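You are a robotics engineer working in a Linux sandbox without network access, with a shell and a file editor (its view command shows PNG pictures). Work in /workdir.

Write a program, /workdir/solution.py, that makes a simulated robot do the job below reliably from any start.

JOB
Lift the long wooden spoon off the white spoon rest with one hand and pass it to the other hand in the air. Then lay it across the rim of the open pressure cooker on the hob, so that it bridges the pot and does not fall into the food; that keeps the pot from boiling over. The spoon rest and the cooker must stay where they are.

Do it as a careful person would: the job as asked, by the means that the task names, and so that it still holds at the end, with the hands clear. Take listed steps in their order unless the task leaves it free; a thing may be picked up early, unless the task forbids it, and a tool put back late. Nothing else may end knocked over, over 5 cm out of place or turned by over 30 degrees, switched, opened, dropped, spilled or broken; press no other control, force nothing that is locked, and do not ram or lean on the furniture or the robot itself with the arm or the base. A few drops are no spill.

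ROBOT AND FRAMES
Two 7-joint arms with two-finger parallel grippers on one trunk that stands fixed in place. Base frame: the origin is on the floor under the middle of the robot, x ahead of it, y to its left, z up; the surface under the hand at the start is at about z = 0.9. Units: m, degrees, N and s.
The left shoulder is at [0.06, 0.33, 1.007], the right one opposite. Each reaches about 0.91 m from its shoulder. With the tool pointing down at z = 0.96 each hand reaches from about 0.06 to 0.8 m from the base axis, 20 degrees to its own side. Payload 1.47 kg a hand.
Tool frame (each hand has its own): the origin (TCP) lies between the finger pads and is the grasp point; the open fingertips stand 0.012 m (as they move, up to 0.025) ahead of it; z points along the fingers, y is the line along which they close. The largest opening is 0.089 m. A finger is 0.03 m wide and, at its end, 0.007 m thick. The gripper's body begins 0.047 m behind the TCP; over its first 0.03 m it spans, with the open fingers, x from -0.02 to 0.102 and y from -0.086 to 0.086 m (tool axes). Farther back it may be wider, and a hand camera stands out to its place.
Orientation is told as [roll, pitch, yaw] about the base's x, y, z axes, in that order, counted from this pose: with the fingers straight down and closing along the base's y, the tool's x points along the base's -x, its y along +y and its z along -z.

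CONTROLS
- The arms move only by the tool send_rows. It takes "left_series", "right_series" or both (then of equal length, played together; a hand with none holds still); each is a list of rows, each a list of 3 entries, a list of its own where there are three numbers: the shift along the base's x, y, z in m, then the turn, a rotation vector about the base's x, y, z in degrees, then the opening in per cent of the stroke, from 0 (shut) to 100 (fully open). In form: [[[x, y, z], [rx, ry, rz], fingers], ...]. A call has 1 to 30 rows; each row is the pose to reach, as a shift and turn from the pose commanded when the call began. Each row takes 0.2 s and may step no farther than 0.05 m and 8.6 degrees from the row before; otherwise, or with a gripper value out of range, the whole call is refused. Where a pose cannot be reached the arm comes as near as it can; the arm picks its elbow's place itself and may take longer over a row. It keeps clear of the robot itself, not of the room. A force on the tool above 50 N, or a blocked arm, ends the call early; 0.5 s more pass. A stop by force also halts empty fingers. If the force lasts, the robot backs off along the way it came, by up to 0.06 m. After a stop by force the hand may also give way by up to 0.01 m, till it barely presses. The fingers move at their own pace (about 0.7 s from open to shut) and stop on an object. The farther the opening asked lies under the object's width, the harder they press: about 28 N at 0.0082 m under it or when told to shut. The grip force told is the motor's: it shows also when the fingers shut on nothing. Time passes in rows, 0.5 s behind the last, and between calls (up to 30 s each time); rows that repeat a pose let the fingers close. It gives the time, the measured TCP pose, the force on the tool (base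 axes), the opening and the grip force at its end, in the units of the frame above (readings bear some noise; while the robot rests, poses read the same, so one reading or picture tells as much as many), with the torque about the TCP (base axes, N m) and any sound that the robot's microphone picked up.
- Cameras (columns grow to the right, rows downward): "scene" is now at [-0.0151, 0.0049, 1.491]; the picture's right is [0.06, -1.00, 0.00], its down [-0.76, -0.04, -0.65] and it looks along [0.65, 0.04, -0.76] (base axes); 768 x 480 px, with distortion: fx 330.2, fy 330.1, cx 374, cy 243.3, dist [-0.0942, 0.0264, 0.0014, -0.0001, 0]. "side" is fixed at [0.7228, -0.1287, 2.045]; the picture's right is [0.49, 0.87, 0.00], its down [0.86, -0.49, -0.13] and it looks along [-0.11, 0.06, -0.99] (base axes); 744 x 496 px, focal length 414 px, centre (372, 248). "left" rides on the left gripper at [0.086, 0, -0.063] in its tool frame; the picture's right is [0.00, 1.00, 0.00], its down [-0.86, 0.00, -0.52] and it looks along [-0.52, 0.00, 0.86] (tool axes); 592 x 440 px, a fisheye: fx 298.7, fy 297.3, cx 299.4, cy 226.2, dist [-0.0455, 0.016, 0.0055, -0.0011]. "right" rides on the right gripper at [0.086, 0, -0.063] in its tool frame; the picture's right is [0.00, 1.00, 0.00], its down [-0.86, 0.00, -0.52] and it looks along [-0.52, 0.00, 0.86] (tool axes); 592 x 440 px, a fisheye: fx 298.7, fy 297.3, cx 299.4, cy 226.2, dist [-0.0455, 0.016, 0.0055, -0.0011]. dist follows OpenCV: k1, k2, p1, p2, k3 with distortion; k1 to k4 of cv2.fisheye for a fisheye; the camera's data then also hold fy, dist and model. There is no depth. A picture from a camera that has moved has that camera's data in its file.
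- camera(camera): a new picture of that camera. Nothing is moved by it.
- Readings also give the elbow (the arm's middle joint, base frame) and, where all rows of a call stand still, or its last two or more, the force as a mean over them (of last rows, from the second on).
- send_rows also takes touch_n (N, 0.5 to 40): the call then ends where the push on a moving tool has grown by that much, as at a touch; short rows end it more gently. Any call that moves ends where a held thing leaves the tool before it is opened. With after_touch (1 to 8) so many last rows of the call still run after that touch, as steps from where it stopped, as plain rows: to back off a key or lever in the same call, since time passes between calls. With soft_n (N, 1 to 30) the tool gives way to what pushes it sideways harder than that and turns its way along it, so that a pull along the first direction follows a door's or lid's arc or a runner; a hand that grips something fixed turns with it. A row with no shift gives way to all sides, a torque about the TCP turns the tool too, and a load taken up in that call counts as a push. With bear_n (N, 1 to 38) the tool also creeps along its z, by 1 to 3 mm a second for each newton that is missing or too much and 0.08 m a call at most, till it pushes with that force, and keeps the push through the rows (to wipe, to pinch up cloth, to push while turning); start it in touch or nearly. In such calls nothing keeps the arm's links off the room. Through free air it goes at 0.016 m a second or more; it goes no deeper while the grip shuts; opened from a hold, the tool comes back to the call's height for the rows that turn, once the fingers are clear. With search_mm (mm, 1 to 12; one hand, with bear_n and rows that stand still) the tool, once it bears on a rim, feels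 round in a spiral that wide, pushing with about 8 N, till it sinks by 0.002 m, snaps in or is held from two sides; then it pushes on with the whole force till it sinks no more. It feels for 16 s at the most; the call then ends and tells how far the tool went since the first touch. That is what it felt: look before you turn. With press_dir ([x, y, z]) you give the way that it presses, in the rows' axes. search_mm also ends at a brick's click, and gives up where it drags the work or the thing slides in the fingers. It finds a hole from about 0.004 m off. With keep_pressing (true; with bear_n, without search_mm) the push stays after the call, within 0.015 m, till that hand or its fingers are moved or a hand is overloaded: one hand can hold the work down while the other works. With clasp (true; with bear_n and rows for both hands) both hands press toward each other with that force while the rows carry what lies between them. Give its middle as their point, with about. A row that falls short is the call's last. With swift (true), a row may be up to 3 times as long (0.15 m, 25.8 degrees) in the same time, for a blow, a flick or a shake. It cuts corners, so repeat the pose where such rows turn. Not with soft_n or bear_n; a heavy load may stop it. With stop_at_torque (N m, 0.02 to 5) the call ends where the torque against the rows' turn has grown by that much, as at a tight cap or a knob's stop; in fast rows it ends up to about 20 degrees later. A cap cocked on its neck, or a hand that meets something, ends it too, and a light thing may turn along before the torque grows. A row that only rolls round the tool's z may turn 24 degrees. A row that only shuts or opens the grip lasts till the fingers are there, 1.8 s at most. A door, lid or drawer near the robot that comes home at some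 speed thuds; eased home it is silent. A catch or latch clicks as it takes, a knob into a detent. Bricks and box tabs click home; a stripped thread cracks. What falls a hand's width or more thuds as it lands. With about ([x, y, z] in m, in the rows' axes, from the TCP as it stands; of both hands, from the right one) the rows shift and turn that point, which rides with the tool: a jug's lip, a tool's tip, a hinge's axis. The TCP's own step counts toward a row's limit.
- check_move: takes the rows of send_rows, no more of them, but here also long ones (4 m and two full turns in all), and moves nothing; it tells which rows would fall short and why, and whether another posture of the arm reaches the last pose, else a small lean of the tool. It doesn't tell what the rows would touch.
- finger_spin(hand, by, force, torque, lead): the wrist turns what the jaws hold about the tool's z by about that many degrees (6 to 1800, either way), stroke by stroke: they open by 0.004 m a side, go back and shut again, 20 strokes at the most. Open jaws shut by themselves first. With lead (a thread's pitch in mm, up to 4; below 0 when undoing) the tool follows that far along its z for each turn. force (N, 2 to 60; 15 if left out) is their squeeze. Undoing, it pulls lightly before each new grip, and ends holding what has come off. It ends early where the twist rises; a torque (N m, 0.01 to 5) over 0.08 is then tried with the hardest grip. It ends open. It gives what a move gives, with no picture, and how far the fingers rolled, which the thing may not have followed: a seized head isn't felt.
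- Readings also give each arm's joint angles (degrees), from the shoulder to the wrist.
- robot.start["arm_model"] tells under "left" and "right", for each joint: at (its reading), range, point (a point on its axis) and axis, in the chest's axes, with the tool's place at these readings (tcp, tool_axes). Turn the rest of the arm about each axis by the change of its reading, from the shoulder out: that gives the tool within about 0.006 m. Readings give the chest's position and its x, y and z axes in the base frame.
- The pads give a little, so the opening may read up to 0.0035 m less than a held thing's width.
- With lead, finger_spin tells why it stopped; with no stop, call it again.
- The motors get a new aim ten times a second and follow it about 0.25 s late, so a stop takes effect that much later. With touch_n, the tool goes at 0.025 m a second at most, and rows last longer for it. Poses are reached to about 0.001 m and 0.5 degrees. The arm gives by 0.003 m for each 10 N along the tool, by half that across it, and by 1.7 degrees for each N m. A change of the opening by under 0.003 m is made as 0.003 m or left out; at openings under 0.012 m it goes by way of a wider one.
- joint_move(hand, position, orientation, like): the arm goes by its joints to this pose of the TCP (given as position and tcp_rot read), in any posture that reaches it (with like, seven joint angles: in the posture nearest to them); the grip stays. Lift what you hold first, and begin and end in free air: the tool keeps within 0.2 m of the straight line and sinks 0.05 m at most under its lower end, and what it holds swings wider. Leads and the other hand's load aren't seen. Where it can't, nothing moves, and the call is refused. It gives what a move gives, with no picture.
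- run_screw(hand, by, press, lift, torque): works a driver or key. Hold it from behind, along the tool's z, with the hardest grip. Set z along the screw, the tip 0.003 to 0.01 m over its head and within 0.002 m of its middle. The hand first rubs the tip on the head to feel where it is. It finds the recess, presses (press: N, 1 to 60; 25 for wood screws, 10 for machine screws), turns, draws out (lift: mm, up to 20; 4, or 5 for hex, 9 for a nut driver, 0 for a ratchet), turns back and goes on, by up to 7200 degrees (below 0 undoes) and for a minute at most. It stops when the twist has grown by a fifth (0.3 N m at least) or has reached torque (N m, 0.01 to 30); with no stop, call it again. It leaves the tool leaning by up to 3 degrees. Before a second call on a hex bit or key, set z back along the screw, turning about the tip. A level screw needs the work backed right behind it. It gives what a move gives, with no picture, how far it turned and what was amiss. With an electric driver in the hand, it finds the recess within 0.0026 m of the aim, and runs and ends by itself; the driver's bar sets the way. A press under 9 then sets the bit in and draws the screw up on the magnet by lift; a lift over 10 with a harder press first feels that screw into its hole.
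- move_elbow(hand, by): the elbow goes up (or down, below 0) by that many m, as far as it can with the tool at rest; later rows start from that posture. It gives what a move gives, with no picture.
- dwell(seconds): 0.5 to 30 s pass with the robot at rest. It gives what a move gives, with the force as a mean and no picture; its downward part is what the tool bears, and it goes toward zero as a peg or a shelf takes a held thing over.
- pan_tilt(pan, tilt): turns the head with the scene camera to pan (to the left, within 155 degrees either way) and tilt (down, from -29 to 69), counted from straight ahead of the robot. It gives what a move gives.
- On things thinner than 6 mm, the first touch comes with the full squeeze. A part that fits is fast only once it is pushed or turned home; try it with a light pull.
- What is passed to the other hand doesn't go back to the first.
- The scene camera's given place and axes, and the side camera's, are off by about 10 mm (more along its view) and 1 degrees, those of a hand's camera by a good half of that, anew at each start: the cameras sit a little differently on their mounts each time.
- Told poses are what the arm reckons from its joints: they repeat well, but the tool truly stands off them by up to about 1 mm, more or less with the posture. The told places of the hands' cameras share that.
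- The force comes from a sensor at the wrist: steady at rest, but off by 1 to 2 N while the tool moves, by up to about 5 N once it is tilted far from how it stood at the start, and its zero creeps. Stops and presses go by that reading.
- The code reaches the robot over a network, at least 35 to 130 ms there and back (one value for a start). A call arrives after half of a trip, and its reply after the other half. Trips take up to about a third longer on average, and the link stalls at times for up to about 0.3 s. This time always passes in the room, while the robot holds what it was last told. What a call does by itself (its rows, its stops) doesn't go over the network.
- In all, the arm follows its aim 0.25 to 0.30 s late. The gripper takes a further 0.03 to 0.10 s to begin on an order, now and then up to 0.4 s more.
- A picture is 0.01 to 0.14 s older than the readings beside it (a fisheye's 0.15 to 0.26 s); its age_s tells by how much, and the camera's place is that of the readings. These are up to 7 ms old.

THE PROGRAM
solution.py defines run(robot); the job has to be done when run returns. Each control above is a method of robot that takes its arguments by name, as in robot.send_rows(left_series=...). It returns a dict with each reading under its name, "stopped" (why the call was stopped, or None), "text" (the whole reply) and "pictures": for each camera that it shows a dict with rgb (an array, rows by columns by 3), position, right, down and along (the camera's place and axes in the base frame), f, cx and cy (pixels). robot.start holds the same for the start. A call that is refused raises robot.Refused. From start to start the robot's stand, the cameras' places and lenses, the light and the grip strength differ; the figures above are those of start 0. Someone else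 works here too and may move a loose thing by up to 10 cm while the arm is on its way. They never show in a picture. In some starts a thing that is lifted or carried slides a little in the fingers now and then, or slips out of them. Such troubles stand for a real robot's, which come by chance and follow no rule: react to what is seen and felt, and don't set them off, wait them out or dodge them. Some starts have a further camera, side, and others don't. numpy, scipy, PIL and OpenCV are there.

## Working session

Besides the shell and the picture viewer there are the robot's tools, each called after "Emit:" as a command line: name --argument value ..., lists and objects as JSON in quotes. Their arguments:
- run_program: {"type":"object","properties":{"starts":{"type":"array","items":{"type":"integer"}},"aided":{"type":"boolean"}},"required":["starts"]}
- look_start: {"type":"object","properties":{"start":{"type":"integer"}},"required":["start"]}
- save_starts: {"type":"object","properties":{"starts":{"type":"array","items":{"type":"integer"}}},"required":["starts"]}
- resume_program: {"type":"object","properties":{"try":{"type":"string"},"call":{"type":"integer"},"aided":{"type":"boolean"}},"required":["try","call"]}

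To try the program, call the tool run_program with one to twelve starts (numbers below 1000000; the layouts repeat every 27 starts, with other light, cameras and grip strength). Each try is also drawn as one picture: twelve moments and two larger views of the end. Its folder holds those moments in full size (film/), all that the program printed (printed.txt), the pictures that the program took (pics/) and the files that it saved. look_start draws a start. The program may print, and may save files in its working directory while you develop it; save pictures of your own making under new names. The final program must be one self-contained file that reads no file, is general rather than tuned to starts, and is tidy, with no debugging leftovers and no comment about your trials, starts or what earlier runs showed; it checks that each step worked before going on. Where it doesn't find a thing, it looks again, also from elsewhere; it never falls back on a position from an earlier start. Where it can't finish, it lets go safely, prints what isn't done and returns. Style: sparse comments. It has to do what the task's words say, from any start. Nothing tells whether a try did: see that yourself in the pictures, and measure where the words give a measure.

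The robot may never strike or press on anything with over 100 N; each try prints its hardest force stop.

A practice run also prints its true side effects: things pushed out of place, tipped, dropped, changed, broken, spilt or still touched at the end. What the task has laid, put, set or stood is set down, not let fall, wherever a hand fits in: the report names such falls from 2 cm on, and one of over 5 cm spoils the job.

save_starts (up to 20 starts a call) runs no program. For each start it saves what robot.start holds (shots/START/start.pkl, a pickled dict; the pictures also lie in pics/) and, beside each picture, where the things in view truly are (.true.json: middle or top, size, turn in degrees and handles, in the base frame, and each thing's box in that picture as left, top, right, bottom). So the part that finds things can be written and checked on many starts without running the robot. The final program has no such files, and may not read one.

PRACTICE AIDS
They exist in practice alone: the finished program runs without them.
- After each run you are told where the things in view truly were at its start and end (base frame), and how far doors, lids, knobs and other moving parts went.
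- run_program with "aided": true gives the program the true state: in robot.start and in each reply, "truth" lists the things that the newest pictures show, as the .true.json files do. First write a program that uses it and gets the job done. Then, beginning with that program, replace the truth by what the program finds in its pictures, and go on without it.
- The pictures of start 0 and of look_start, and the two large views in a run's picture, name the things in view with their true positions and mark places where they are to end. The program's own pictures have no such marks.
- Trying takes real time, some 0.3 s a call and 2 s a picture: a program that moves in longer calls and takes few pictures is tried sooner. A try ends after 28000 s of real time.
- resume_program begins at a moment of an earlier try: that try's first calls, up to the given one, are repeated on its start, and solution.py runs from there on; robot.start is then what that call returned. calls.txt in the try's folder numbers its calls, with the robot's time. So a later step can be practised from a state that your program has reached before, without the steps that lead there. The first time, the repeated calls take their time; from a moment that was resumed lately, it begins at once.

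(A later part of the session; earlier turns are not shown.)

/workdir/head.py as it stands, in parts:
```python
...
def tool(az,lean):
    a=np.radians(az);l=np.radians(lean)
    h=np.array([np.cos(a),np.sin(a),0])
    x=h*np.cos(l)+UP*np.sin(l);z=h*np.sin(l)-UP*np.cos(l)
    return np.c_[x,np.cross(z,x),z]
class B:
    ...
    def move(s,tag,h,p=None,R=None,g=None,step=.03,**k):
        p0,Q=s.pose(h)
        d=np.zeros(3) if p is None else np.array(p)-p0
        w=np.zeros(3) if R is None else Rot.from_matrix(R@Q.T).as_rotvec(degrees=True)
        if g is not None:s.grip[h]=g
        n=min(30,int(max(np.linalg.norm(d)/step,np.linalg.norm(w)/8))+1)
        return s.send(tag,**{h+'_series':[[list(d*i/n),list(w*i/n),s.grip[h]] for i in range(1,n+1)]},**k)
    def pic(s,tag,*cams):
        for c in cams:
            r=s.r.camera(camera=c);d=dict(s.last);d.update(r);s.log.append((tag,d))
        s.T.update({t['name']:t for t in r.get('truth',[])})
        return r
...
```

Emit:
run_program --starts '[1,2,3,4,5,6]' --aided true

```text
start 1: the program ran to its end; ended at 42 s after 44 calls; force stops 0; side effects: none; picture: runs/004_start1/film.png
truly, at the start (base frame, m): wooden spoon middle [0.379, 0.139, 0.917], turned -90.0 degrees; pressure cooker middle [0.677, -0.236, 0.989], turned -105.0 degrees; spoon rest middle [0.38, 0.1, 0.914], turned -90.0 degrees; front left burner knob middle [0.581, 0.065, 0.921], turned to 0.0 degrees (shut 0.0, open 165.0); front right burner knob middle [0.581, -0.199, 0.921], turned to 0.0 degrees (shut 0.0, open 165.0); back left burner knob middle [0.581, -0.023, 0.921], turned to 0.0 degrees (shut 0.0, open 165.0); back right burner knob middle [0.581, -0.111, 0.921], turned to 0.0 degrees (shut 0.0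, open 165.0); milk pan middle [0.625, 0.41, 0.949], turned 82.0 degrees
truly, at the end (base frame, m): wooden spoon middle [0.701, -0.151, 1.042], turned -164.0 degrees; pressure cooker middle [0.677, -0.236, 0.989], turned -105.0 degrees; milk pan middle [0.625, 0.41, 0.949], turned 82.0 degrees; spoon rest middle [0.38, 0.1, 0.914], turned -90.0 degrees; kitchen scale tare button middle [0.304, 0.595, 0.919], slid to -0.0 (shut 0.0, open 0.002); front left burner knob middle [0.581, 0.065, 0.921], turned to 0.0 degrees (shut 0.0, open 165.0); whistle weight middle [0.4, -0.57, 0.973], turned -90.0 degrees; front right burner knob middle [0.581, -0.199, 0.921], turned to 0.0 degrees (shut 0.0, open 165.0); top pan unit pan drawer middle [0.488, 0.15, 0.78], slid to 0.0 (shut 0.0, open 0.475); kitchen scale middle [0.39, 0.65, 0.909], turned -90.0 degrees; back right burner knob middle [0.581, -0.111, 0.921], turned to 0.0 degrees (shut 0.0, open 165.0); back left burner knob middle [0.581, -0.023, 0.921], turned to 0.0 degrees (shut 0.0, open 165.0); pressure cooker lid middle [0.4, -0.656, 0.938], turned -90.0 degrees
truly, parts that move: front left burner knob turns from 0 (shut) to 165 (open) degrees: 0 at the start, 0 to 0 on the way, 0 at the end; front right burner knob turns from 0 (shut) to 165 (open) degrees: 0 at the start, 0 to 0 on the way, 0 at the end; back left burner knob turns from 0 (shut) to 165 (open) degrees: 0 at the start, 0 to 0 on the way, 0 at the end; back right burner knob turns from 0 (shut) to 165 (open) degrees: 0 at the start, 0 to 0 on the way, 0 at the end; top pan unit pan drawer slides from 0 (shut) to 475 (open) mm: 0 at the start, 0 to 0 on the way, 0 at the end; top drawer unit drawer slides from 0 (shut) to 475 (open) mm: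 0 at the start, 0 to 0 on the way, 0 at the end; middle pan unit pan drawer slides from 0 (shut) to 475 (open) mm: 0 at the start, 0 to 0 on the way, 0 at the end; kitchen scale tare button slides from 0 (shut) to 2 (open) mm: -0 at the start, -0 to -0 on the way, -0 at the end
3, -0.2] 0.0136 0.0396 27.4 | [0.38, -0.001, 0.979] -90.0 8 [0.38, 0.08, 0.981]  []
pre 20.0 r [0.3804, -0.05, 1.0406] [-0.5, -0.8, 0.5] 0.0136 0.0396 0.0 | [0.38, -0.001, 0.979] -90.0 8 [0.38, 0.08, 0.981]  []
in 21.7 r [0.3799, -0.0085, 0.9844] [-0.8, -0.7, -0.1] 0.0136 0.0396 0.0 | [0.38, -0.001, 0.979] -90.0 8 [0.38, 0.08, 0.981]  []
gripR 22.9 r [0.3796, -0.0085, 0.9845] [-1.6, -0.7, 0.2] 0.0136 0.0136 28.0 | [0.38, -0.001, 0.98] -90.0 8 [0.38, 0.08, 0.981]  [('left_mean force', [0.24, -0.17, -0.21]), ('right_mean force', [-1.02, -0.69, 0.15])]
openL 24.2 l [0.3797, 0.1197, 0.9994] [-0.4, -0.1, -0.1] 0.0531 0.0136 0.2 | [0.38, -0.001, 0.98] -90.0 8 [0.38, 0.08, 0.983]  [('left_mean force', [-0.21, -0.19, 0.01]), ('right_mean force', [-0.84, -0.56, 0.13])]
awayL 25.6 l [0.3808, 0.1705, 1.0792] [-0.6, 0.0, -0.2] 0.0531 0.0136 0.0 | [0.38, -0.001, 0.98] -90.0 8 [0.38, 0.08, 0.982]  []
awayL 27.4 l [0.3807, 0.319, 1.0999] [0.0, -0.2, 0.1] 0.0531 0.0136 0.1 | [0.38, -0.001, 0.98] -90.0 8 [0.381, 0.08, 0.982]  []
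upR 29.3 r [0.3798, -0.1005, 1.1096] [-0.8, 0.2, -0.3] 0.0531 0.0136 27.8 | [0.385, -0.094, 1.105] -120.0 9 [0.425, -0.024, 1.107]  []
upR 31.4 r [0.5607, -0.1891, 1.1149] [-1.2, 1.3, -0.2] 0.0531 0.0136 27.9 | [0.569, -0.188, 1.11] -165.0 8 [0.647, -0.167, 1.113]  []
upR 33.3 r [0.6919, -0.1525, 1.0927] [-0.6, 0.8, -0.3] 0.0531 0.0136 28.4 | [0.7, -0.151, 1.088] -165.0 8 [0.778, -0.13, 1.09]  []
dn 34.4 r [0.6916, -0.1518, 1.0646] [-0.8, 0.7, -0.4] 0.0531 0.0136 27.6 | [0.7, -0.151, 1.06] -165.0 8 [0.778, -0.13, 1.062]  []
touch 36.9 r [0.6923, -0.1519, 1.0517] [-0.9, 0.9, 0.2] 0.0531 0.0136 28.1 | [0.7, -0.151, 1.047] -165.0 9 [0.779, -0.13, 1.048] stopped in row 9 (right hand): the force on the tool changed by as much as was asked; the commanded pose now lies on the row's line, as far along as the tool got [('stopped in row 9 (right hand)', "the force on the tool changed by as much as was asked; the commanded pose now lies on the row's line, as far along as the tool got")]
open 38.2 r [0.6923, -0.1519, 1.0518] [-0.8, 1.0, 0.1] 0.0531 0.0439 0.0 | [0.701, -0.151, 1.042] -164.0 0 [0.779, -0.129, 1.041]  [('left_mean force', [-0.27, -0.36, -0.07]), ('right_mean force', [-0.88, 1.0, 0.18])]
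upR 39.7 r [0.6393, -0.1656, 1.1342] [-0.7, 1.0, 0.2] 0.0531 0.0439 0.1 | [0.701, -0.151, 1.042] -164.0 0 [0.779, -0.129, 1.041]  []
upR 42.4 r [0.4, -0.2997, 1.2338] [-0.8, 0.6, 0.3] 0.0531 0.0439 0.0 | [0.701, -0.151, 1.042] -164.0 0 [0.779, -0.129, 1.041]  []

start 2: the program ran to its end; ended at 46 s after 44 calls; force stops 0; side effects: none; picture: runs/004_start2/film.png
truly, at the start (base frame, m): wooden spoon middle [0.429, 0.139, 0.917], turned -90.0 degrees; pressure cooker middle [0.727, -0.236, 0.989], turned -105.0 degrees; spoon rest middle [0.43, 0.1, 0.914], turned -90.0 degrees; front left burner knob middle [0.631, 0.065, 0.921], turned to 0.0 degrees (shut 0.0, open 165.0); back left burner knob middle [0.631, -0.023, 0.921], turned to 0.0 degrees (shut 0.0, open 165.0); front right burner knob middle [0.631, -0.199, 0.921], turned to 0.0 degrees (shut 0.0, open 165.0); back right burner knob middle [0.631, -0.111, 0.921], turned to 0.0 degrees (shut 0.0, open 165.0); top pan unit pan drawer middle [0.538, 0.15, 0.78], slid to 0.0 (shut 0.0, open 0.475)
truly, at the end (base frame, m): wooden spoon middle [0.749, -0.151, 1.042], turned -164.0 degrees; pressure cooker middle [0.727, -0.236, 0.989], turned -105.0 degrees; milk pan middle [0.675, 0.41, 0.949], turned 82.0 degrees; spoon rest middle [0.43, 0.1, 0.914], turned -90.0 degrees; kitchen scale tare button middle [0.354, 0.595, 0.919], slid to -0.0 (shut 0.0, open 0.002); front left burner knob middle [0.631, 0.065, 0.921], turned to 0.0 degrees (shut 0.0, open 165.0); whistle weight middle [0.45, -0.57, 0.973], turned -90.0 degrees; front right burner knob middle [0.631, -0.199, 0.921], turned to 0.0 degrees (shut 0.0, open 165.0); top pan unit pan drawer middle [0.538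, 0.15, 0.78], slid to 0.0 (shut 0.0, open 0.475); kitchen scale middle [0.44, 0.65, 0.909], turned -90.0 degrees; back right burner knob middle [0.631, -0.111, 0.921], turned to 0.0 degrees (shut 0.0, open 165.0); back left burner knob middle [0.631, -0.023, 0.921], turned to 0.0 degrees (shut 0.0, open 165.0); pressure cooker lid middle [0.45, -0.656, 0.938], turned -90.0 degrees
truly, parts that move: front left burner knob turns from 0 (shut) to 165 (open) degrees: 0 at the start, 0 to 0 on the way, 0 at the end; back left burner knob turns from 0 (shut) to 165 (open) degrees: 0 at the start, 0 to 0 on the way, 0 at the end; front right burner knob turns from 0 (shut) to 165 (open) degrees: 0 at the start, 0 to 0 on the way, 0 at the end; back right burner knob turns from 0 (shut) to 165 (open) degrees: 0 at the start, 0 to 0 on the way, 0 at the end; top pan unit pan drawer slides from 0 (shut) to 475 (open) mm: 0 at the start, 0 to 0 on the way, 0 at the end; kitchen scale tare button slides from 0 (shut) to 2 (open) mm: -0 at the start, -0 to -0 on the way, -0 at the end; top drawer unit drawer slides from 0 (shut) to 475 (open) mm: 0 at the start, 0 to 0 on the way, 0 at the end; middle pan unit pan drawer slides from 0 (shut) to 475 (open) mm: 0 at the start, 0 to 0 on the way, 0 at the end
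37 0.0396 27.8 | [0.429, -0.001, 0.981] -90.0 8 [0.429, 0.08, 0.982]  []
pre 21.4 r [0.4306, -0.0495, 1.0426] [0.4, -0.2, -0.9] 0.0137 0.0396 0.1 | [0.429, 0.0, 0.981] -90.0 8 [0.43, 0.081, 0.982]  []
in 23.3 r [0.4294, -0.0072, 0.9868] [-0.6, -0.2, -0.7] 0.0137 0.0396 0.1 | [0.429, -0.001, 0.981] -90.0 8 [0.43, 0.081, 0.982]  []
gripR 24.6 r [0.4294, -0.0072, 0.9868] [-0.4, 0.0, -0.9] 0.0137 0.0132 28.3 | [0.43, -0.001, 0.981] -90.0 8 [0.43, 0.081, 0.982]  [('left_mean force', [0.09, 0.56, -0.38]), ('right_mean force', [-0.31, -0.12, -0.76])]
openL 26.2 l [0.4299, 0.1198, 1.0002] [0.0, 0.6, 0.2] 0.0532 0.0132 0.0 | [0.43, 0.0, 0.981] -90.0 8 [0.43, 0.081, 0.982]  [('left_mean force', [0.04, 0.55, 0.03]), ('right_mean force', [-0.32, -0.14, -0.81])]
awayL 27.8 l [0.4298, 0.1696, 1.0803] [0.2, 0.2, 0.0] 0.0532 0.0132 0.0 | [0.43, 0.0, 0.981] -90.0 8 [0.43, 0.081, 0.982]  []
awayL 29.7 l [0.4297, 0.3196, 1.0997] [0.4, 0.4, 0.0] 0.0532 0.0132 0.0 | [0.43, 0.0, 0.981] -90.0 8 [0.43, 0.081, 0.982]  []
upR 31.9 r [0.4302, -0.1006, 1.1097] [-0.3, 0.1, -1.2] 0.0532 0.0132 28.2 | [0.434, -0.095, 1.104] -120.0 8 [0.474, -0.024, 1.105]  []
upR 34.1 r [0.6102, -0.1898, 1.1147] [-0.5, -0.5, -0.3] 0.0532 0.0132 27.6 | [0.617, -0.188, 1.109] -165.0 8 [0.695, -0.167, 1.11]  []
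upR 36.2 r [0.7422, -0.152, 1.0937] [-0.6, -0.3, -0.5] 0.0532 0.0132 27.7 | [0.749, -0.15, 1.088] -165.0 8 [0.827, -0.129, 1.088]  []
dn 37.6 r [0.7419, -0.152, 1.064] [-0.6, -0.3, -0.5] 0.0532 0.0132 28.1 | [0.748, -0.15, 1.058] -165.0 8 [0.827, -0.129, 1.059]  []
touch 40.2 r [0.742, -0.1521, 1.0508] [-0.4, -0.6, -0.1] 0.0532 0.0132 28.0 | [0.749, -0.15, 1.045] -165.0 8 [0.827, -0.129, 1.045] stopped in row 10 (right hand): the force on the tool changed by as much as was asked; the commanded pose now lies on the row's line, as far along as the tool got [('stopped in row 10 (right hand)', "the force on the tool changed by as much as was asked; the commanded pose now lies on the row's line, as far along as the tool got")]
open 41.6 r [0.742, -0.1521, 1.0509] [-0.3, -0.3, -0.1] 0.0532 0.0449 0.1 | [0.749, -0.151, 1.042] -164.0 0 [0.827, -0.129, 1.041]  [('left_mean force', [0.14, 0.38, 0.15]), ('right_mean force', [-0.32, -0.32, -0.06])]
upR 43.3 r [0.6902, -0.1649, 1.134] [-0.2, -0.3, 0.5] 0.0532 0.0449 0.0 | [0.749, -0.151, 1.042] -164.0 0 [0.827, -0.129, 1.041]  []
upR 46.3 r [0.4496, -0.3001, 1.2345] [-0.6, -0.1, 0.1] 0.0532 0.0449 0.1 | [0.749, -0.151, 1.042] -164.0 0 [0.827, -0.129, 1.041]  []

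start 3: the program ran to its end; ended at 44 s after 44 calls; force stops 0; side effects: none; picture: runs/004_start3/film.png
truly, at the start (base frame, m): wooden spoon middle [0.479, 0.139, 0.917], turned -90.0 degrees; pressure cooker middle [0.777, -0.236, 0.989], turned -105.0 degrees; spoon rest middle [0.48, 0.1, 0.914], turned -90.0 degrees; front left burner knob middle [0.681, 0.065, 0.921], turned to 0.0 degrees (shut 0.0, open 165.0)
truly, at the end (base frame, m): wooden spoon middle [0.799, -0.15, 1.042], turned -164.0 degrees; pressure cooker middle [0.777, -0.236, 0.989], turned -105.0 degrees; milk pan middle [0.725, 0.41, 0.949], turned 82.0 degrees; spoon rest middle [0.48, 0.1, 0.914], turned -90.0 degrees; kitchen scale tare button middle [0.404, 0.595, 0.919], slid to -0.0 (shut 0.0, open 0.002); front left burner knob middle [0.681, 0.065, 0.921], turned to 0.0 degrees (shut 0.0, open 165.0); front right burner knob middle [0.681, -0.199, 0.921], turned to 0.0 degrees (shut 0.0, open 165.0); whistle weight middle [0.5, -0.57, 0.973], turned -90.0 degrees; top pan unit pan drawer middle [0.588, 0.15, 0.78], slid to 0.0 (shut 0.0, open 0.475); kitchen scale middle [0.49, 0.65, 0.909], turned -90.0 degrees; back right burner knob middle [0.681, -0.111, 0.921], turned to 0.0 degrees (shut 0.0, open 165.0); back left burner knob middle [0.681, -0.023, 0.921], turned to 0.0 degrees (shut 0.0, open 165.0); pressure cooker lid middle [0.5, -0.656, 0.938], turned -90.0 degrees
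truly, parts that move: front left burner knob turns from 0 (shut) to 165 (open) degrees: 0 at the start, 0 to 0 on the way, 0 at the end; kitchen scale tare button slides from 0 (shut) to 2 (open) mm: -0 at the start, -0 to -0 on the way, -0 at the end; back left burner knob turns from 0 (shut) to 165 (open) degrees: 0 at the start, 0 to 0 on the way, 0 at the end; top pan unit pan drawer slides from 0 (shut) to 475 (open) mm: 0 at the start, 0 to 0 on the way, 0 at the end; back right burner knob turns from 0 (shut) to 165 (open) degrees: 0 at the start, 0 to 0 on the way, 0 at the end; front right burner knob turns from 0 (shut) to 165 (open) degrees: 0 at the start, 0 to 0 on the way, 0 at the end; top drawer unit drawer slides from 0 (shut) to 475 (open) mm: 0 at the start, 0 to 0 on the way, 0 at the end; middle pan unit pan drawer slides from 0 (shut) to 475 (open) mm: 0 at the start, 0 to 0 on the way, 0 at the end
.8] 0.0135 0.0403 27.4 | [0.48, -0.001, 0.98] -90.0 8 [0.48, 0.08, 0.982]  []
pre 21.9 r [0.4797, -0.0523, 1.0408] [0.2, -0.3, 0.0] 0.0135 0.0403 0.1 | [0.48, -0.001, 0.98] -90.0 8 [0.48, 0.08, 0.982]  []
in 23.6 r [0.4808, -0.0074, 0.9866] [0.1, -0.7, -0.2] 0.0135 0.0403 0.1 | [0.48, -0.001, 0.98] -90.0 8 [0.48, 0.08, 0.982]  []
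gripR 24.9 r [0.4806, -0.0075, 0.9862] [-0.1, -0.6, 0.0] 0.0135 0.0132 27.7 | [0.481, -0.001, 0.98] -90.0 8 [0.48, 0.08, 0.982]  [('left_mean force', [-0.11, 0.09, -0.51]), ('right_mean force', [-0.06, -0.57, -0.06])]
openL 26.2 l [0.4807, 0.1199, 1.0002] [-0.2, 0.2, 0.0] 0.0531 0.0132 0.1 | [0.481, -0.001, 0.98] -90.0 8 [0.48, 0.08, 0.982]  [('left_mean force', [-0.19, 0.07, -0.11]), ('right_mean force', [0.05, -0.57, -0.09])]
awayL 27.6 l [0.4801, 0.1699, 1.0802] [-0.4, 0.1, -0.1] 0.0531 0.0132 0.0 | [0.481, -0.001, 0.98] -90.0 8 [0.48, 0.08, 0.982]  []
awayL 29.4 l [0.4808, 0.3187, 1.1004] [-0.2, 0.0, -0.1] 0.0531 0.0132 0.0 | [0.481, -0.001, 0.98] -90.0 8 [0.48, 0.08, 0.982]  []
upR 31.4 r [0.4793, -0.0999, 1.111] [0.4, -0.5, -0.2] 0.0531 0.0132 28.2 | [0.483, -0.094, 1.105] -120.0 8 [0.523, -0.024, 1.107]  []
upR 33.6 r [0.6607, -0.1897, 1.1133] [0.4, -0.3, -0.4] 0.0531 0.0132 27.4 | [0.667, -0.188, 1.107] -165.0 8 [0.745, -0.167, 1.11]  []
upR 35.5 r [0.7915, -0.1529, 1.0941] [0.6, -0.3, -0.3] 0.0531 0.0132 28.3 | [0.798, -0.151, 1.088] -165.0 8 [0.876, -0.13, 1.09]  []
dn 36.6 r [0.7926, -0.1519, 1.0635] [0.4, -0.2, -0.1] 0.0531 0.0132 28.1 | [0.799, -0.15, 1.058] -165.0 8 [0.877, -0.129, 1.059]  []
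touch 38.8 r [0.7922, -0.152, 1.0524] [0.4, -0.2, 0.2] 0.0531 0.0132 27.8 | [0.798, -0.15, 1.046] -165.0 8 [0.877, -0.129, 1.048] stopped in row 8 (right hand): the force on the tool changed by as much as was asked; the commanded pose now lies on the row's line, as far along as the tool got [('stopped in row 8 (right hand)', "the force on the tool changed by as much as was asked; the commanded pose now lies on the row's line, as far along as the tool got")]
open 39.9 r [0.7922, -0.152, 1.0524] [0.5, -0.3, 0.3] 0.0531 0.0449 0.1 | [0.799, -0.15, 1.042] -164.0 0 [0.877, -0.128, 1.041]  [('left_mean force', [-0.09, 0.04, -0.03]), ('right_mean force', [0.54, -0.25, 0.24])]
upR 41.4 r [0.7395, -0.1642, 1.1346] [0.4, -0.2, 0.2] 0.0531 0.0449 0.0 | [0.799, -0.15, 1.042] -164.0 0 [0.877, -0.128, 1.041]  []
upR 44.2 r [0.5003, -0.3002, 1.2342] [0.2, -0.2, 0.3] 0.0531 0.0449 0.1 | [0.799, -0.15, 1.042] -164.0 0 [0.877, -0.128, 1.041]  []

start 4: the program ran to its end; ended at 45 s after 44 calls; force stops 0; side effects: none; picture: runs/004_start4/film.png
truly, at the start (base frame, m): wooden spoon middle [0.379, 0.139, 0.917], turned -90.0 degrees; pressure cooker middle [0.677, -0.236, 0.989], turned -105.0 degrees; spoon rest middle [0.38, 0.1, 0.914], turned -90.0 degrees; back right burner knob middle [0.581, -0.111, 0.921], turned to 0.0 degrees (shut 0.0, open 165.0); front right burner knob middle [0.581, -0.199, 0.921], turned to 0.0 degrees (shut 0.0, open 165.0); back left burner knob middle [0.581, -0.023, 0.921], turned to 0.0 degrees (shut 0.0, open 165.0); front left burner knob middle [0.581, 0.065, 0.921], turned to 0.0 degrees (shut 0.0, open 165.0)
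truly, at the end (base frame, m): wooden spoon middle [0.699, -0.152, 1.042], turned -165.0 degrees; pressure cooker middle [0.677, -0.236, 0.989], turned -105.0 degrees; milk pan middle [0.625, 0.41, 0.949], turned 82.0 degrees; spoon rest middle [0.38, 0.1, 0.914], turned -90.0 degrees; kitchen scale tare button middle [0.304, 0.595, 0.919], slid to -0.0 (shut 0.0, open 0.002); front left burner knob middle [0.581, 0.065, 0.921], turned to 0.0 degrees (shut 0.0, open 165.0); front right burner knob middle [0.581, -0.199, 0.921], turned to 0.0 degrees (shut 0.0, open 165.0); whistle weight middle [0.4, -0.57, 0.973], turned -90.0 degrees; top pan unit pan drawer middle [0.488, 0.15, 0.78], slid to 0.0 (shut 0.0, open 0.475); kitchen scale middle [0.39, 0.65, 0.909], turned -90.0 degrees; back right burner knob middle [0.581, -0.111, 0.921], turned to 0.0 degrees (shut 0.0, open 165.0); back left burner knob middle [0.581, -0.023, 0.921], turned to 0.0 degrees (shut 0.0, open 165.0); pressure cooker lid middle [0.4, -0.656, 0.938], turned -90.0 degrees
truly, parts that move: back right burner knob turns from 0 (shut) to 165 (open) degrees: 0 at the start, 0 to 0 on the way, 0 at the end; front right burner knob turns from 0 (shut) to 165 (open) degrees: 0 at the start, 0 to 0 on the way, 0 at the end; back left burner knob turns from 0 (shut) to 165 (open) degrees: 0 at the start, 0 to 0 on the way, 0 at the end; front left burner knob turns from 0 (shut) to 165 (open) degrees: 0 at the start, 0 to 0 on the way, 0 at the end; top pan unit pan drawer slides from 0 (shut) to 475 (open) mm: 0 at the start, 0 to 0 on the way, 0 at the end; kitchen scale tare button slides from 0 (shut) to 2 (open) mm: -0 at the start, -0 to -0 on the way, -0 at the end; top drawer unit drawer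 slides from 0 (shut) to 475 (open) mm: 0 at the start, 0 to 0 on the way, 0 at the end; middle pan unit pan drawer slides from 0 (shut) to 475 (open) mm: 0 at the start, 0 to 0 on the way, 0 at the end
0.5] 0.0135 0.0405 27.8 | [0.38, -0.002, 0.982] -90.0 8 [0.381, 0.079, 0.983]  []
pre 20.8 r [0.3791, -0.0509, 1.0437] [-0.2, -0.2, 0.5] 0.0135 0.0405 0.1 | [0.38, -0.001, 0.982] -90.0 8 [0.38, 0.08, 0.982]  []
in 22.5 r [0.3807, -0.0079, 0.9868] [0.3, 0.0, 0.1] 0.0135 0.0405 0.0 | [0.38, -0.001, 0.982] -90.0 8 [0.381, 0.08, 0.982]  []
gripR 23.8 r [0.3804, -0.0079, 0.9877] [-0.6, -0.2, 0.4] 0.0135 0.0132 27.4 | [0.381, -0.001, 0.982] -90.0 8 [0.381, 0.08, 0.983]  [('left_mean force', [0.36, -0.02, -0.05]), ('right_mean force', [-0.23, -0.18, 0.33])]
openL 25.2 l [0.38, 0.1201, 0.9989] [0.2, -0.2, -0.1] 0.0531 0.0132 0.1 | [0.381, -0.001, 0.982] -90.0 8 [0.381, 0.08, 0.983]  [('left_mean force', [0.31, -0.24, -0.09]), ('right_mean force', [-0.02, -0.05, 0.31])]
awayL 26.8 l [0.3804, 0.169, 1.0805] [0.0, -0.2, -0.2] 0.0531 0.0132 0.0 | [0.381, -0.001, 0.982] -90.0 8 [0.381, 0.08, 0.983]  []
awayL 28.7 l [0.3803, 0.3193, 1.0987] [0.2, -0.2, 0.3] 0.0531 0.0132 0.0 | [0.381, -0.001, 0.982] -90.0 8 [0.381, 0.08, 0.983]  []
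upR 30.7 r [0.3794, -0.1, 1.1099] [0.2, 0.2, -0.4] 0.0531 0.0132 27.5 | [0.383, -0.094, 1.104] -120.0 9 [0.424, -0.024, 1.105]  []
upR 32.8 r [0.5603, -0.1906, 1.1141] [-0.2, 0.0, 0.0] 0.0531 0.0132 27.8 | [0.567, -0.19, 1.108] -165.0 8 [0.646, -0.169, 1.109]  []
upR 34.7 r [0.6926, -0.1514, 1.0938] [0.0, 0.2, 0.0] 0.0531 0.0132 28.1 | [0.7, -0.15, 1.088] -165.0 8 [0.778, -0.129, 1.088]  []
dn 35.8 r [0.6914, -0.1518, 1.0643] [-0.1, 0.2, 0.0] 0.0531 0.0132 27.3 | [0.698, -0.151, 1.058] -165.0 9 [0.777, -0.13, 1.059]  []
touch 38.1 r [0.6914, -0.1524, 1.0517] [0.2, 0.2, 0.9] 0.0531 0.0132 27.8 | [0.699, -0.152, 1.046] -165.0 9 [0.777, -0.131, 1.046] stopped in row 9 (right hand): the force on the tool changed by as much as was asked; the commanded pose now lies on the row's line, as far along as the tool got [('stopped in row 9 (right hand)', "the force on the tool changed by as much as was asked; the commanded pose now lies on the row's line, as far along as the tool got")]
open 39.5 r [0.6913, -0.1524, 1.0516] [0.0, 0.1, 0.3] 0.0531 0.0447 0.1 | [0.699, -0.152, 1.042] -165.0 0 [0.777, -0.131, 1.041]  [('left_mean force', [0.08, -0.07, -0.34]), ('right_mean force', [0.07, 0.16, 0.48])]
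upR 41.0 r [0.64, -0.1648, 1.1343] [0.0, 0.1, 0.6] 0.0531 0.0447 0.0 | [0.699, -0.152, 1.042] -165.0 0 [0.777, -0.131, 1.041]  []
upR 44.6 r [0.4009, -0.299, 1.2339] [0.2, 0.3, 0.1] 0.0531 0.0447 0.0 | [0.699, -0.152, 1.042] -165.0 0 [0.777, -0.131, 1.041]  []

start 5: the program ran to its end; ended at 47 s after 44 calls; force stops 0; side effects: none; picture: runs/004_start5/film.png
truly, at the start (base frame, m): wooden spoon middle [0.429, 0.139, 0.917], turned -90.0 degrees; pressure cooker middle [0.727, -0.236, 0.989], turned -105.0 degrees; spoon rest middle [0.43, 0.1, 0.914], turned -90.0 degrees; back right burner knob middle [0.631, -0.111, 0.921], turned to 0.0 degrees (shut 0.0, open 165.0); front right burner knob middle [0.631, -0.199, 0.921], turned to 0.0 degrees (shut 0.0, open 165.0); back left burner knob middle [0.631, -0.023, 0.921], turned to 0.0 degrees (shut 0.0, open 165.0); front left burner knob middle [0.631, 0.065, 0.921], turned to 0.0 degrees (shut 0.0, open 165.0)
truly, at the end (base frame, m): wooden spoon middle [0.75, -0.15, 1.042], turned -164.0 degrees; pressure cooker middle [0.727, -0.236, 0.989], turned -105.0 degrees; milk pan middle [0.675, 0.41, 0.949], turned 82.0 degrees; spoon rest middle [0.43, 0.1, 0.914], turned -90.0 degrees; kitchen scale tare button middle [0.354, 0.595, 0.919], slid to -0.0 (shut 0.0, open 0.002); front left burner knob middle [0.631, 0.065, 0.921], turned to 0.0 degrees (shut 0.0, open 165.0); whistle weight middle [0.45, -0.57, 0.973], turned -90.0 degrees; front right burner knob middle [0.631, -0.199, 0.921], turned to 0.0 degrees (shut 0.0, open 165.0); top pan unit pan drawer middle [0.538, 0.15, 0.78], slid to 0.0 (shut 0.0, open 0.475); kitchen scale middle [0.44, 0.65, 0.909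], turned -90.0 degrees; back right burner knob middle [0.631, -0.111, 0.921], turned to 0.0 degrees (shut 0.0, open 165.0); back left burner knob middle [0.631, -0.023, 0.921], turned to 0.0 degrees (shut 0.0, open 165.0); pressure cooker lid middle [0.45, -0.656, 0.938], turned -90.0 degrees
truly, parts that move: back right burner knob turns from 0 (shut) to 165 (open) degrees: 0 at the start, 0 to 0 on the way, 0 at the end; front right burner knob turns from 0 (shut) to 165 (open) degrees: 0 at the start, 0 to 0 on the way, 0 at the end; back left burner knob turns from 0 (shut) to 165 (open) degrees: 0 at the start, 0 to 0 on the way, 0 at the end; front left burner knob turns from 0 (shut) to 165 (open) degrees: 0 at the start, 0 to 0 on the way, 0 at the end; kitchen scale tare button slides from 0 (shut) to 2 (open) mm: -0 at the start, -0 to -0 on the way, -0 at the end; top pan unit pan drawer slides from 0 (shut) to 475 (open) mm: 0 at the start, 0 to 0 on the way, 0 at the end; top drawer unit drawer slides from 0 (shut) to 475 (open) mm: 0 at the start, 0 to 0 on the way, 0 at the end; middle pan unit pan drawer slides from 0 (shut) to 475 (open) mm: 0 at the start, 0 to 0 on the way, 0 at the end
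4 28.0 | [0.432, -0.002, 0.979] -90.0 8 [0.432, 0.079, 0.981]  []
pre 21.6 r [0.4323, -0.0503, 1.0407] [-0.7, -0.2, 0.2] 0.0136 0.0394 0.1 | [0.432, -0.001, 0.979] -90.0 8 [0.432, 0.08, 0.981]  []
in 23.5 r [0.4318, -0.0089, 0.9852] [-0.5, -0.5, -0.1] 0.0136 0.0394 0.1 | [0.432, -0.001, 0.979] -90.0 8 [0.432, 0.08, 0.981]  []
gripR 24.8 r [0.4319, -0.0089, 0.9853] [0.0, -0.2, -0.2] 0.0136 0.0133 27.9 | [0.432, -0.001, 0.979] -90.0 8 [0.431, 0.08, 0.981]  [('left_mean force', [-0.36, -0.01, -0.37]), ('right_mean force', [-0.25, -0.33, 0.01])]
openL 26.4 l [0.4303, 0.1196, 0.9993] [0.0, 0.1, 0.1] 0.053 0.0133 0.1 | [0.431, -0.001, 0.979] -90.0 8 [0.431, 0.08, 0.981]  [('left_mean force', [-0.14, 0.0, 0.02]), ('right_mean force', [-0.52, -0.19, 0.03])]
awayL 27.8 l [0.4297, 0.169, 1.0792] [-0.1, 0.1, 0.0] 0.053 0.0133 0.1 | [0.431, -0.001, 0.979] -90.0 8 [0.431, 0.08, 0.981]  []
awayL 29.7 l [0.4302, 0.3191, 1.0989] [-0.2, -0.1, 0.1] 0.053 0.0133 0.0 | [0.431, -0.001, 0.979] -90.0 8 [0.431, 0.08, 0.981]  []
upR 31.9 r [0.43, -0.0996, 1.1098] [-0.6, 0.0, -0.6] 0.053 0.0133 28.0 | [0.434, -0.093, 1.103] -120.0 8 [0.474, -0.023, 1.105]  []
upR 34.0 r [0.6106, -0.1895, 1.1143] [-0.7, -0.8, -0.8] 0.053 0.0133 28.1 | [0.618, -0.188, 1.108] -165.0 8 [0.696, -0.167, 1.11]  []
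upR 36.8 r [0.7413, -0.1534, 1.0945] [-0.7, -0.8, -1.3] 0.053 0.0133 28.0 | [0.748, -0.152, 1.089] -165.0 8 [0.827, -0.131, 1.091]  []
dn 38.1 r [0.7423, -0.1508, 1.064] [-0.6, -0.9, -0.9] 0.053 0.0133 28.1 | [0.749, -0.149, 1.058] -165.0 8 [0.828, -0.128, 1.06]  []
touch 40.5 r [0.7422, -0.1518, 1.0521] [-0.7, -1.0, -0.3] 0.053 0.0133 27.6 | [0.749, -0.15, 1.046] -164.0 8 [0.827, -0.128, 1.048] stopped in row 8 (right hand): the force on the tool changed by as much as was asked; the commanded pose now lies on the row's line, as far along as the tool got [('stopped in row 8 (right hand)', "the force on the tool changed by as much as was asked; the commanded pose now lies on the row's line, as far along as the tool got")]
open 41.9 r [0.7423, -0.1518, 1.0524] [-0.5, -1.3, -0.6] 0.053 0.0449 0.1 | [0.75, -0.15, 1.042] -164.0 0 [0.828, -0.128, 1.041]  [('left_mean force', [-0.04, -0.11, 0.12]), ('right_mean force', [-0.52, -0.89, -0.64])]
upR 44.2 r [0.6902, -0.1643, 1.1332] [-0.4, -0.7, -0.6] 0.053 0.0449 0.0 | [0.75, -0.15, 1.042] -164.0 0 [0.828, -0.128, 1.041]  []
upR 47.0 r [0.4494, -0.3002, 1.2336] [-0.2, -0.9, -0.8] 0.053 0.0449 0.2 | [0.75, -0.15, 1.042] -164.0 0 [0.828, -0.128, 1.041]  []

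start 6: the program ran to its end; ended at 45 s after 44 calls; force stops 0; side effects: none; picture: runs/004_start6/film.png
truly, at the start (base frame, m): wooden spoon middle [0.479, 0.139, 0.917], turned -90.0 degrees; pressure cooker middle [0.777, -0.236, 0.989], turned -105.0 degrees; spoon rest middle [0.48, 0.1, 0.914], turned -90.0 degrees
truly, at the end (base frame, m): wooden spoon middle [0.799, -0.15, 1.042], turned -165.0 degrees; pressure cooker middle [0.777, -0.236, 0.989], turned -105.0 degrees; milk pan middle [0.725, 0.41, 0.949], turned 82.0 degrees; spoon rest middle [0.48, 0.1, 0.914], turned -90.0 degrees; kitchen scale tare button middle [0.404, 0.595, 0.919], slid to -0.0 (shut 0.0, open 0.002); front left burner knob middle [0.681, 0.065, 0.921], turned to 0.0 degrees (shut 0.0, open 165.0); front right burner knob middle [0.681, -0.199, 0.921], turned to 0.0 degrees (shut 0.0, open 165.0); whistle weight middle [0.5, -0.57, 0.973], turned -90.0 degrees; top pan unit pan drawer middle [0.588, 0.15, 0.78], slid to 0.0 (shut 0.0, open 0.475); kitchen scale middle [0.49, 0.65, 0.909], turned -90.0 degrees; back right burner knob middle [0.681, -0.111, 0.921], turned to 0.0 degrees (shut 0.0, open 165.0); back left burner knob middle [0.681, -0.023, 0.921], turned to 0.0 degrees (shut 0.0, open 165.0); pressure cooker lid middle [0.5, -0.656, 0.938], turned -90.0 degrees
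truly, parts that move: front left burner knob turns from 0 (shut) to 165 (open) degrees: 0 at the start, 0 to 0 on the way, 0 at the end; back left burner knob turns from 0 (shut) to 165 (open) degrees: 0 at the start, 0 to 0 on the way, 0 at the end; top pan unit pan drawer slides from 0 (shut) to 475 (open) mm: 0 at the start, 0 to 0 on the way, 0 at the end; back right burner knob turns from 0 (shut) to 165 (open) degrees: 0 at the start, 0 to 0 on the way, 0 at the end; kitchen scale tare button slides from 0 (shut) to 2 (open) mm: -0 at the start, -0 to -0 on the way, -0 at the end; front right burner knob turns from 0 (shut) to 165 (open) degrees: 0 at the start, 0 to 0 on the way, 0 at the end; top drawer unit drawer slides from 0 (shut) to 475 (open) mm: 0 at the start, 0 to 0 on the way, 0 at the end; middle pan unit pan drawer slides from 0 (shut) to 475 (open) mm: 0 at the start, 0 to 0 on the way, 0 at the end
0135 0.0403 21.8 | [0.481, -0.001, 0.983] -90.0 7 [0.48, 0.08, 0.984]  []
pre 21.1 r [0.4801, -0.0501, 1.0441] [-0.2, -1.1, -0.7] 0.0135 0.0403 0.0 | [0.481, -0.001, 0.982] -90.0 8 [0.48, 0.08, 0.984]  []
in 22.8 r [0.4799, -0.0082, 0.9878] [0.0, -0.6, 0.6] 0.0135 0.0403 0.0 | [0.48, -0.001, 0.982] -90.0 8 [0.48, 0.08, 0.984]  []
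gripR 24.0 r [0.4803, -0.0086, 0.9876] [1.1, -0.7, -0.4] 0.0135 0.0133 21.2 | [0.48, -0.001, 0.983] -90.0 8 [0.48, 0.08, 0.984]  [('left_mean force', [-0.65, 0.16, -0.16]), ('right_mean force', [0.56, -0.51, -0.39])]
openL 25.4 l [0.48, 0.1205, 1.001] [-0.1, 0.1, 0.1] 0.0541 0.0133 0.0 | [0.48, -0.001, 0.982] -90.0 8 [0.479, 0.08, 0.984]  [('left_mean force', [-0.29, 0.17, 0.14]), ('right_mean force', [0.21, -0.66, -0.42])]
awayL 26.9 l [0.4801, 0.1704, 1.0805] [0.1, 0.1, -0.1] 0.0541 0.0133 0.1 | [0.48, -0.001, 0.982] -89.0 8 [0.479, 0.08, 0.984]  []
awayL 28.9 l [0.4801, 0.3203, 1.1011] [-0.1, 0.3, -0.4] 0.0541 0.0133 0.1 | [0.48, -0.001, 0.982] -89.0 8 [0.479, 0.08, 0.984]  []
upR 30.9 r [0.4798, -0.1003, 1.1108] [0.0, -0.5, -1.2] 0.0541 0.0133 21.5 | [0.483, -0.094, 1.106] -120.0 8 [0.524, -0.024, 1.106]  []
upR 33.0 r [0.6608, -0.1897, 1.1133] [-0.2, -0.8, -1.0] 0.0536 0.0133 22.0 | [0.667, -0.188, 1.108] -165.0 8 [0.745, -0.166, 1.11]  []
upR 35.0 r [0.7909, -0.1519, 1.0942] [0.0, -0.4, -1.4] 0.0541 0.0133 22.3 | [0.797, -0.15, 1.089] -165.0 7 [0.876, -0.128, 1.089]  []
dn 36.1 r [0.7927, -0.1526, 1.0647] [-0.2, -0.4, -0.9] 0.0541 0.0133 21.5 | [0.799, -0.15, 1.059] -165.0 8 [0.877, -0.13, 1.06]  []
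touch 38.6 r [0.7928, -0.1518, 1.0496] [0.4, -0.6, 0.0] 0.0541 0.0133 21.5 | [0.799, -0.15, 1.044] -165.0 8 [0.877, -0.129, 1.044] stopped in row 9 (right hand): the force on the tool changed by as much as was asked; the commanded pose now lies on the row's line, as far along as the tool got [('stopped in row 9 (right hand)', "the force on the tool changed by as much as was asked; the commanded pose now lies on the row's line, as far along as the tool got")]
open 39.9 r [0.7929, -0.1522, 1.0501] [0.0, -0.7, -0.6] 0.0541 0.0439 0.0 | [0.799, -0.15, 1.042] -165.0 0 [0.878, -0.129, 1.041]  [('left_mean force', [0.09, 0.03, 0.02]), ('right_mean force', [-0.02, -0.7, -0.46])]
upR 41.5 r [0.7396, -0.165, 1.134] [0.0, -0.8, -0.4] 0.0541 0.0439 0.1 | [0.799, -0.15, 1.042] -165.0 0 [0.878, -0.129, 1.041]  []
upR 44.9 r [0.5012, -0.2992, 1.234] [0.1, -0.6, -0.3] 0.0541 0.0439 0.0 | [0.799, -0.15, 1.042] -165.0 0 [0.878, -0.129, 1.041]  []
```

```bash
cd /workdir; for i in 1 2 3 4 5 6; do grep -E "^(above|down|grip |lift)" runs/004_start$i/printed.txt | sed 's/.*|//' | awk '{printf "%s%s%s %s %s | ", $1,$2,$3,$4,$5}'; echo; done; tail -3 runs/004_start1/calls.txt | cut -c1-200
cp solution.py explore1.py
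cat head.py > solution.py; cat >> solution.py <<'E'
import builtins
def print(*a): builtins.print(*a,file=open('log.txt','a'))
def go(b,robot):
    x=b.T['spoon rest']['centre'][0]
    def rolled(R,deg): return R@Rot.from_rotvec([deg,0,0],degrees=True).as_matrix()
    b.move('r','right',[.4,-.4,1.2])
    for p,R in [([x,.14,1.1],tool(200,0)),([x,.2,1.08],tool(250,25)),([x+.05,.22,1.1],tool(300,35)),([x-.08,.12,1.1],tool(340,35)),([x-.06,.1,1.06],tool(360,25)),([x+.03,.16,1.1],tool(40,0)),([x,.2,1.1],rolled(tool(90,0),20)),([x,.17,1.12],rolled(tool(90,10),-20)),([x,.2,1.12],tool(90,0))]:
        b.move('l','left',p,R);b.pic('calL','left')
    b.move('l','left',[x-.01,.33,.98],tool(90,5))
    for g in (100,70,45,30,15):
        b.move('l','left',g=g);b.move('l','left');b.pic('finL','left')
    b.move('l','left',[.4,.45,1.2],tool(90,0))
    for p,R in [([x,.1,1.1],tool(170,0)),([x,.04,1.08],tool(120,25)),([x,.02,1.1],rolled(tool(90,35),20)),([x-.04,.05,1.12],rolled(tool(90,30),-15)),([x,-.02,1.02],tool(90,35)),([x-.08,.05,1.1],tool(40,35)),([x+.1,-.15,1.16],tool(15,38)),([x+.2,-.17,1.15],tool(15,38)),([x+.3,-.2,1.14],tool(60,30)),([x+.3,-.15,1.13],tool(0,20))]:
        b.move('r','right',p,R);b.pic('calR','right')
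    b.move('r','right',[x,-.2,1.13],tool(90,20))
    b.move('r','right',[x,-.2,.99],tool(90,20))
    for g in (100,70,45,30,15):
        b.move('r','right',g=g);b.move('r','right');b.pic('finR','right')
    b.move('r','right',[.35,-.4,1.1],tool(90,20));b.pic('end','scene')
E
```

```text
[0.379,0.139,0.917] -90.0 8 | [0.379,0.139,0.917] -90.0 8 | [0.379,0.139,0.917] -90.0 8 | [0.379,0.139,0.917] -90.0 8 | [0.379,0.139,0.917] -90.0 8 | [0.38,0.14,0.989] -90.0 8 | 
[0.429,0.139,0.917] -90.0 8 | [0.429,0.139,0.917] -90.0 8 | [0.429,0.139,0.917] -90.0 8 | [0.429,0.139,0.917] -90.0 8 | [0.43,0.139,0.917] -90.0 8 | [0.43,0.14,0.988] -90.0 8 | 
[0.479,0.139,0.917] -90.0 8 | [0.479,0.139,0.917] -90.0 8 | [0.479,0.139,0.917] -90.0 8 | [0.479,0.139,0.917] -90.0 8 | [0.479,0.139,0.917] -90.0 8 | [0.479,0.139,0.988] -90.0 8 | 
[0.379,0.139,0.917] -90.0 8 | [0.379,0.139,0.917] -90.0 8 | [0.379,0.139,0.917] -90.0 8 | [0.379,0.139,0.917] -90.0 8 | [0.38,0.139,0.917] -90.0 8 | [0.381,0.14,0.99] -90.0 8 | 
[0.429,0.139,0.917] -90.0 8 | [0.429,0.139,0.917] -90.0 8 | [0.429,0.139,0.917] -90.0 8 | [0.429,0.139,0.917] -90.0 8 | [0.431,0.139,0.917] -90.0 8 | [0.432,0.14,0.989] -90.0 8 | 
[0.479,0.139,0.917] -90.0 8 | [0.479,0.139,0.917] -90.0 8 | [0.479,0.139,0.917] -90.0 8 | [0.479,0.139,0.917] -90.0 8 | [0.479,0.139,0.917] -90.0 8 | [0.48,0.138,0.989] -90.0 8 | 
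42 39.8 s camera
43 42.4 s send_rows
44 42.4 s camera
```

Emit:
run_program --starts '[2,7]' --aided true

```text
start 2: the program ran to its end; ended at 78 s after 75 calls; force stops 0; side effects: none; picture: runs/005_start2/film.png
truly, at the start (base frame, m): wooden spoon middle [0.429, 0.139, 0.917], turned -90.0 degrees; pressure cooker middle [0.727, -0.236, 0.989], turned -105.0 degrees; spoon rest middle [0.43, 0.1, 0.914], turned -90.0 degrees; front left burner knob middle [0.631, 0.065, 0.921], turned to 0.0 degrees (shut 0.0, open 165.0); back left burner knob middle [0.631, -0.023, 0.921], turned to 0.0 degrees (shut 0.0, open 165.0); front right burner knob middle [0.631, -0.199, 0.921], turned to 0.0 degrees (shut 0.0, open 165.0); back right burner knob middle [0.631, -0.111, 0.921], turned to 0.0 degrees (shut 0.0, open 165.0); top pan unit pan drawer middle [0.538, 0.15, 0.78], slid to 0.0 (shut 0.0, open 0.475)
truly, at the end (base frame, m): wooden spoon middle [0.429, 0.139, 0.917], turned -90.0 degrees; pressure cooker middle [0.727, -0.236, 0.989], turned -105.0 degrees; whistle weight middle [0.45, -0.57, 0.973], turned -90.0 degrees; pressure cooker lid middle [0.45, -0.656, 0.938], turned -90.0 degrees; kitchen scale tare button middle [0.354, 0.595, 0.919], slid to -0.0 (shut 0.0, open 0.002); kitchen scale middle [0.44, 0.65, 0.909], turned -90.0 degrees; top drawer unit drawer middle [0.538, -0.35, 0.78], slid to 0.0 (shut 0.0, open 0.475); milk pan middle [0.675, 0.41, 0.949], turned 82.0 degrees; front right burner knob middle [0.631, -0.199, 0.921], turned to 0.0 degrees (shut 0.0, open 165.0); back right burner knob middle [0.631, -0.111, 0.921], turned to 0.0 degrees (shut 0.0, open 165.0)
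truly, parts that move: front left burner knob turns from 0 (shut) to 165 (open) degrees: 0 at the start, 0 to 0 on the way, 0 at the end; back left burner knob turns from 0 (shut) to 165 (open) degrees: 0 at the start, 0 to 0 on the way, 0 at the end; front right burner knob turns from 0 (shut) to 165 (open) degrees: 0 at the start, 0 to 0 on the way, 0 at the end; back right burner knob turns from 0 (shut) to 165 (open) degrees: 0 at the start, 0 to 0 on the way, 0 at the end; top pan unit pan drawer slides from 0 (shut) to 475 (open) mm: 0 at the start, 0 to 0 on the way, 0 at the end; top drawer unit drawer slides from 0 (shut) to 475 (open) mm: 0 at the start, 0 to 0 on the way, 0 at the end; kitchen scale tare button slides from 0 (shut) to 2 (open) mm: -0 at the start, -0 to -0 on the way, -0 at the end; store unit drawer slides from 0 (shut) to 475 (open) mm: 0 at the start, 0 to 0 on the way, 0 at the end

start 7: the program ran to its end; ended at 71 s after 75 calls; force stops 0; side effects: none; picture: runs/005_start7/film.png
truly, at the start (base frame, m): wooden spoon middle [0.379, 0.139, 0.917], turned -90.0 degrees; pressure cooker middle [0.677, -0.236, 0.989], turned -105.0 degrees; spoon rest middle [0.38, 0.1, 0.914], turned -90.0 degrees; back right burner knob middle [0.581, -0.111, 0.921], turned to 0.0 degrees (shut 0.0, open 165.0); front right burner knob middle [0.581, -0.199, 0.921], turned to 0.0 degrees (shut 0.0, open 165.0); back left burner knob middle [0.581, -0.023, 0.921], turned to 0.0 degrees (shut 0.0, open 165.0); front left burner knob middle [0.581, 0.065, 0.921], turned to 0.0 degrees (shut 0.0, open 165.0)
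truly, at the end (base frame, m): wooden spoon middle [0.379, 0.139, 0.917], turned -90.0 degrees; pressure cooker middle [0.677, -0.236, 0.989], turned -105.0 degrees; whistle weight middle [0.4, -0.57, 0.973], turned -90.0 degrees; pressure cooker lid middle [0.4, -0.656, 0.938], turned -90.0 degrees; kitchen scale tare button middle [0.304, 0.595, 0.919], slid to -0.0 (shut 0.0, open 0.002); kitchen scale middle [0.39, 0.65, 0.909], turned -90.0 degrees; top drawer unit drawer middle [0.487, -0.35, 0.78], slid to 0.0 (shut 0.0, open 0.475); front right burner knob middle [0.581, -0.199, 0.921], turned to 0.0 degrees (shut 0.0, open 165.0); milk pan middle [0.625, 0.41, 0.949], turned 82.0 degrees; back right burner knob middle [0.581, -0.111, 0.921], turned to 0.0 degrees (shut 0.0, open 165.0); coconut middle [0.54, 0.78, 0.959], turned -90.0 degrees
truly, parts that move: back right burner knob turns from 0 (shut) to 165 (open) degrees: 0 at the start, 0 to 0 on the way, 0 at the end; front right burner knob turns from 0 (shut) to 165 (open) degrees: 0 at the start, 0 to 0 on the way, 0 at the end; back left burner knob turns from 0 (shut) to 165 (open) degrees: 0 at the start, 0 to 0 on the way, 0 at the end; front left burner knob turns from 0 (shut) to 165 (open) degrees: 0 at the start, 0 to 0 on the way, 0 at the end; top drawer unit drawer slides from 0 (shut) to 475 (open) mm: 0 at the start, 0 to 0 on the way, 0 at the end; top pan unit pan drawer slides from 0 (shut) to 475 (open) mm: 0 at the start, 0 to 0 on the way, 0 at the end; kitchen scale tare button slides from 0 (shut) to 2 (open) mm: -0 at the start, -0 to -0 on the way, -0 at the end; store unit drawer slides from 0 (shut) to 475 (open) mm: 0 at the start, 0 to 0 on the way, 0 at the end
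```

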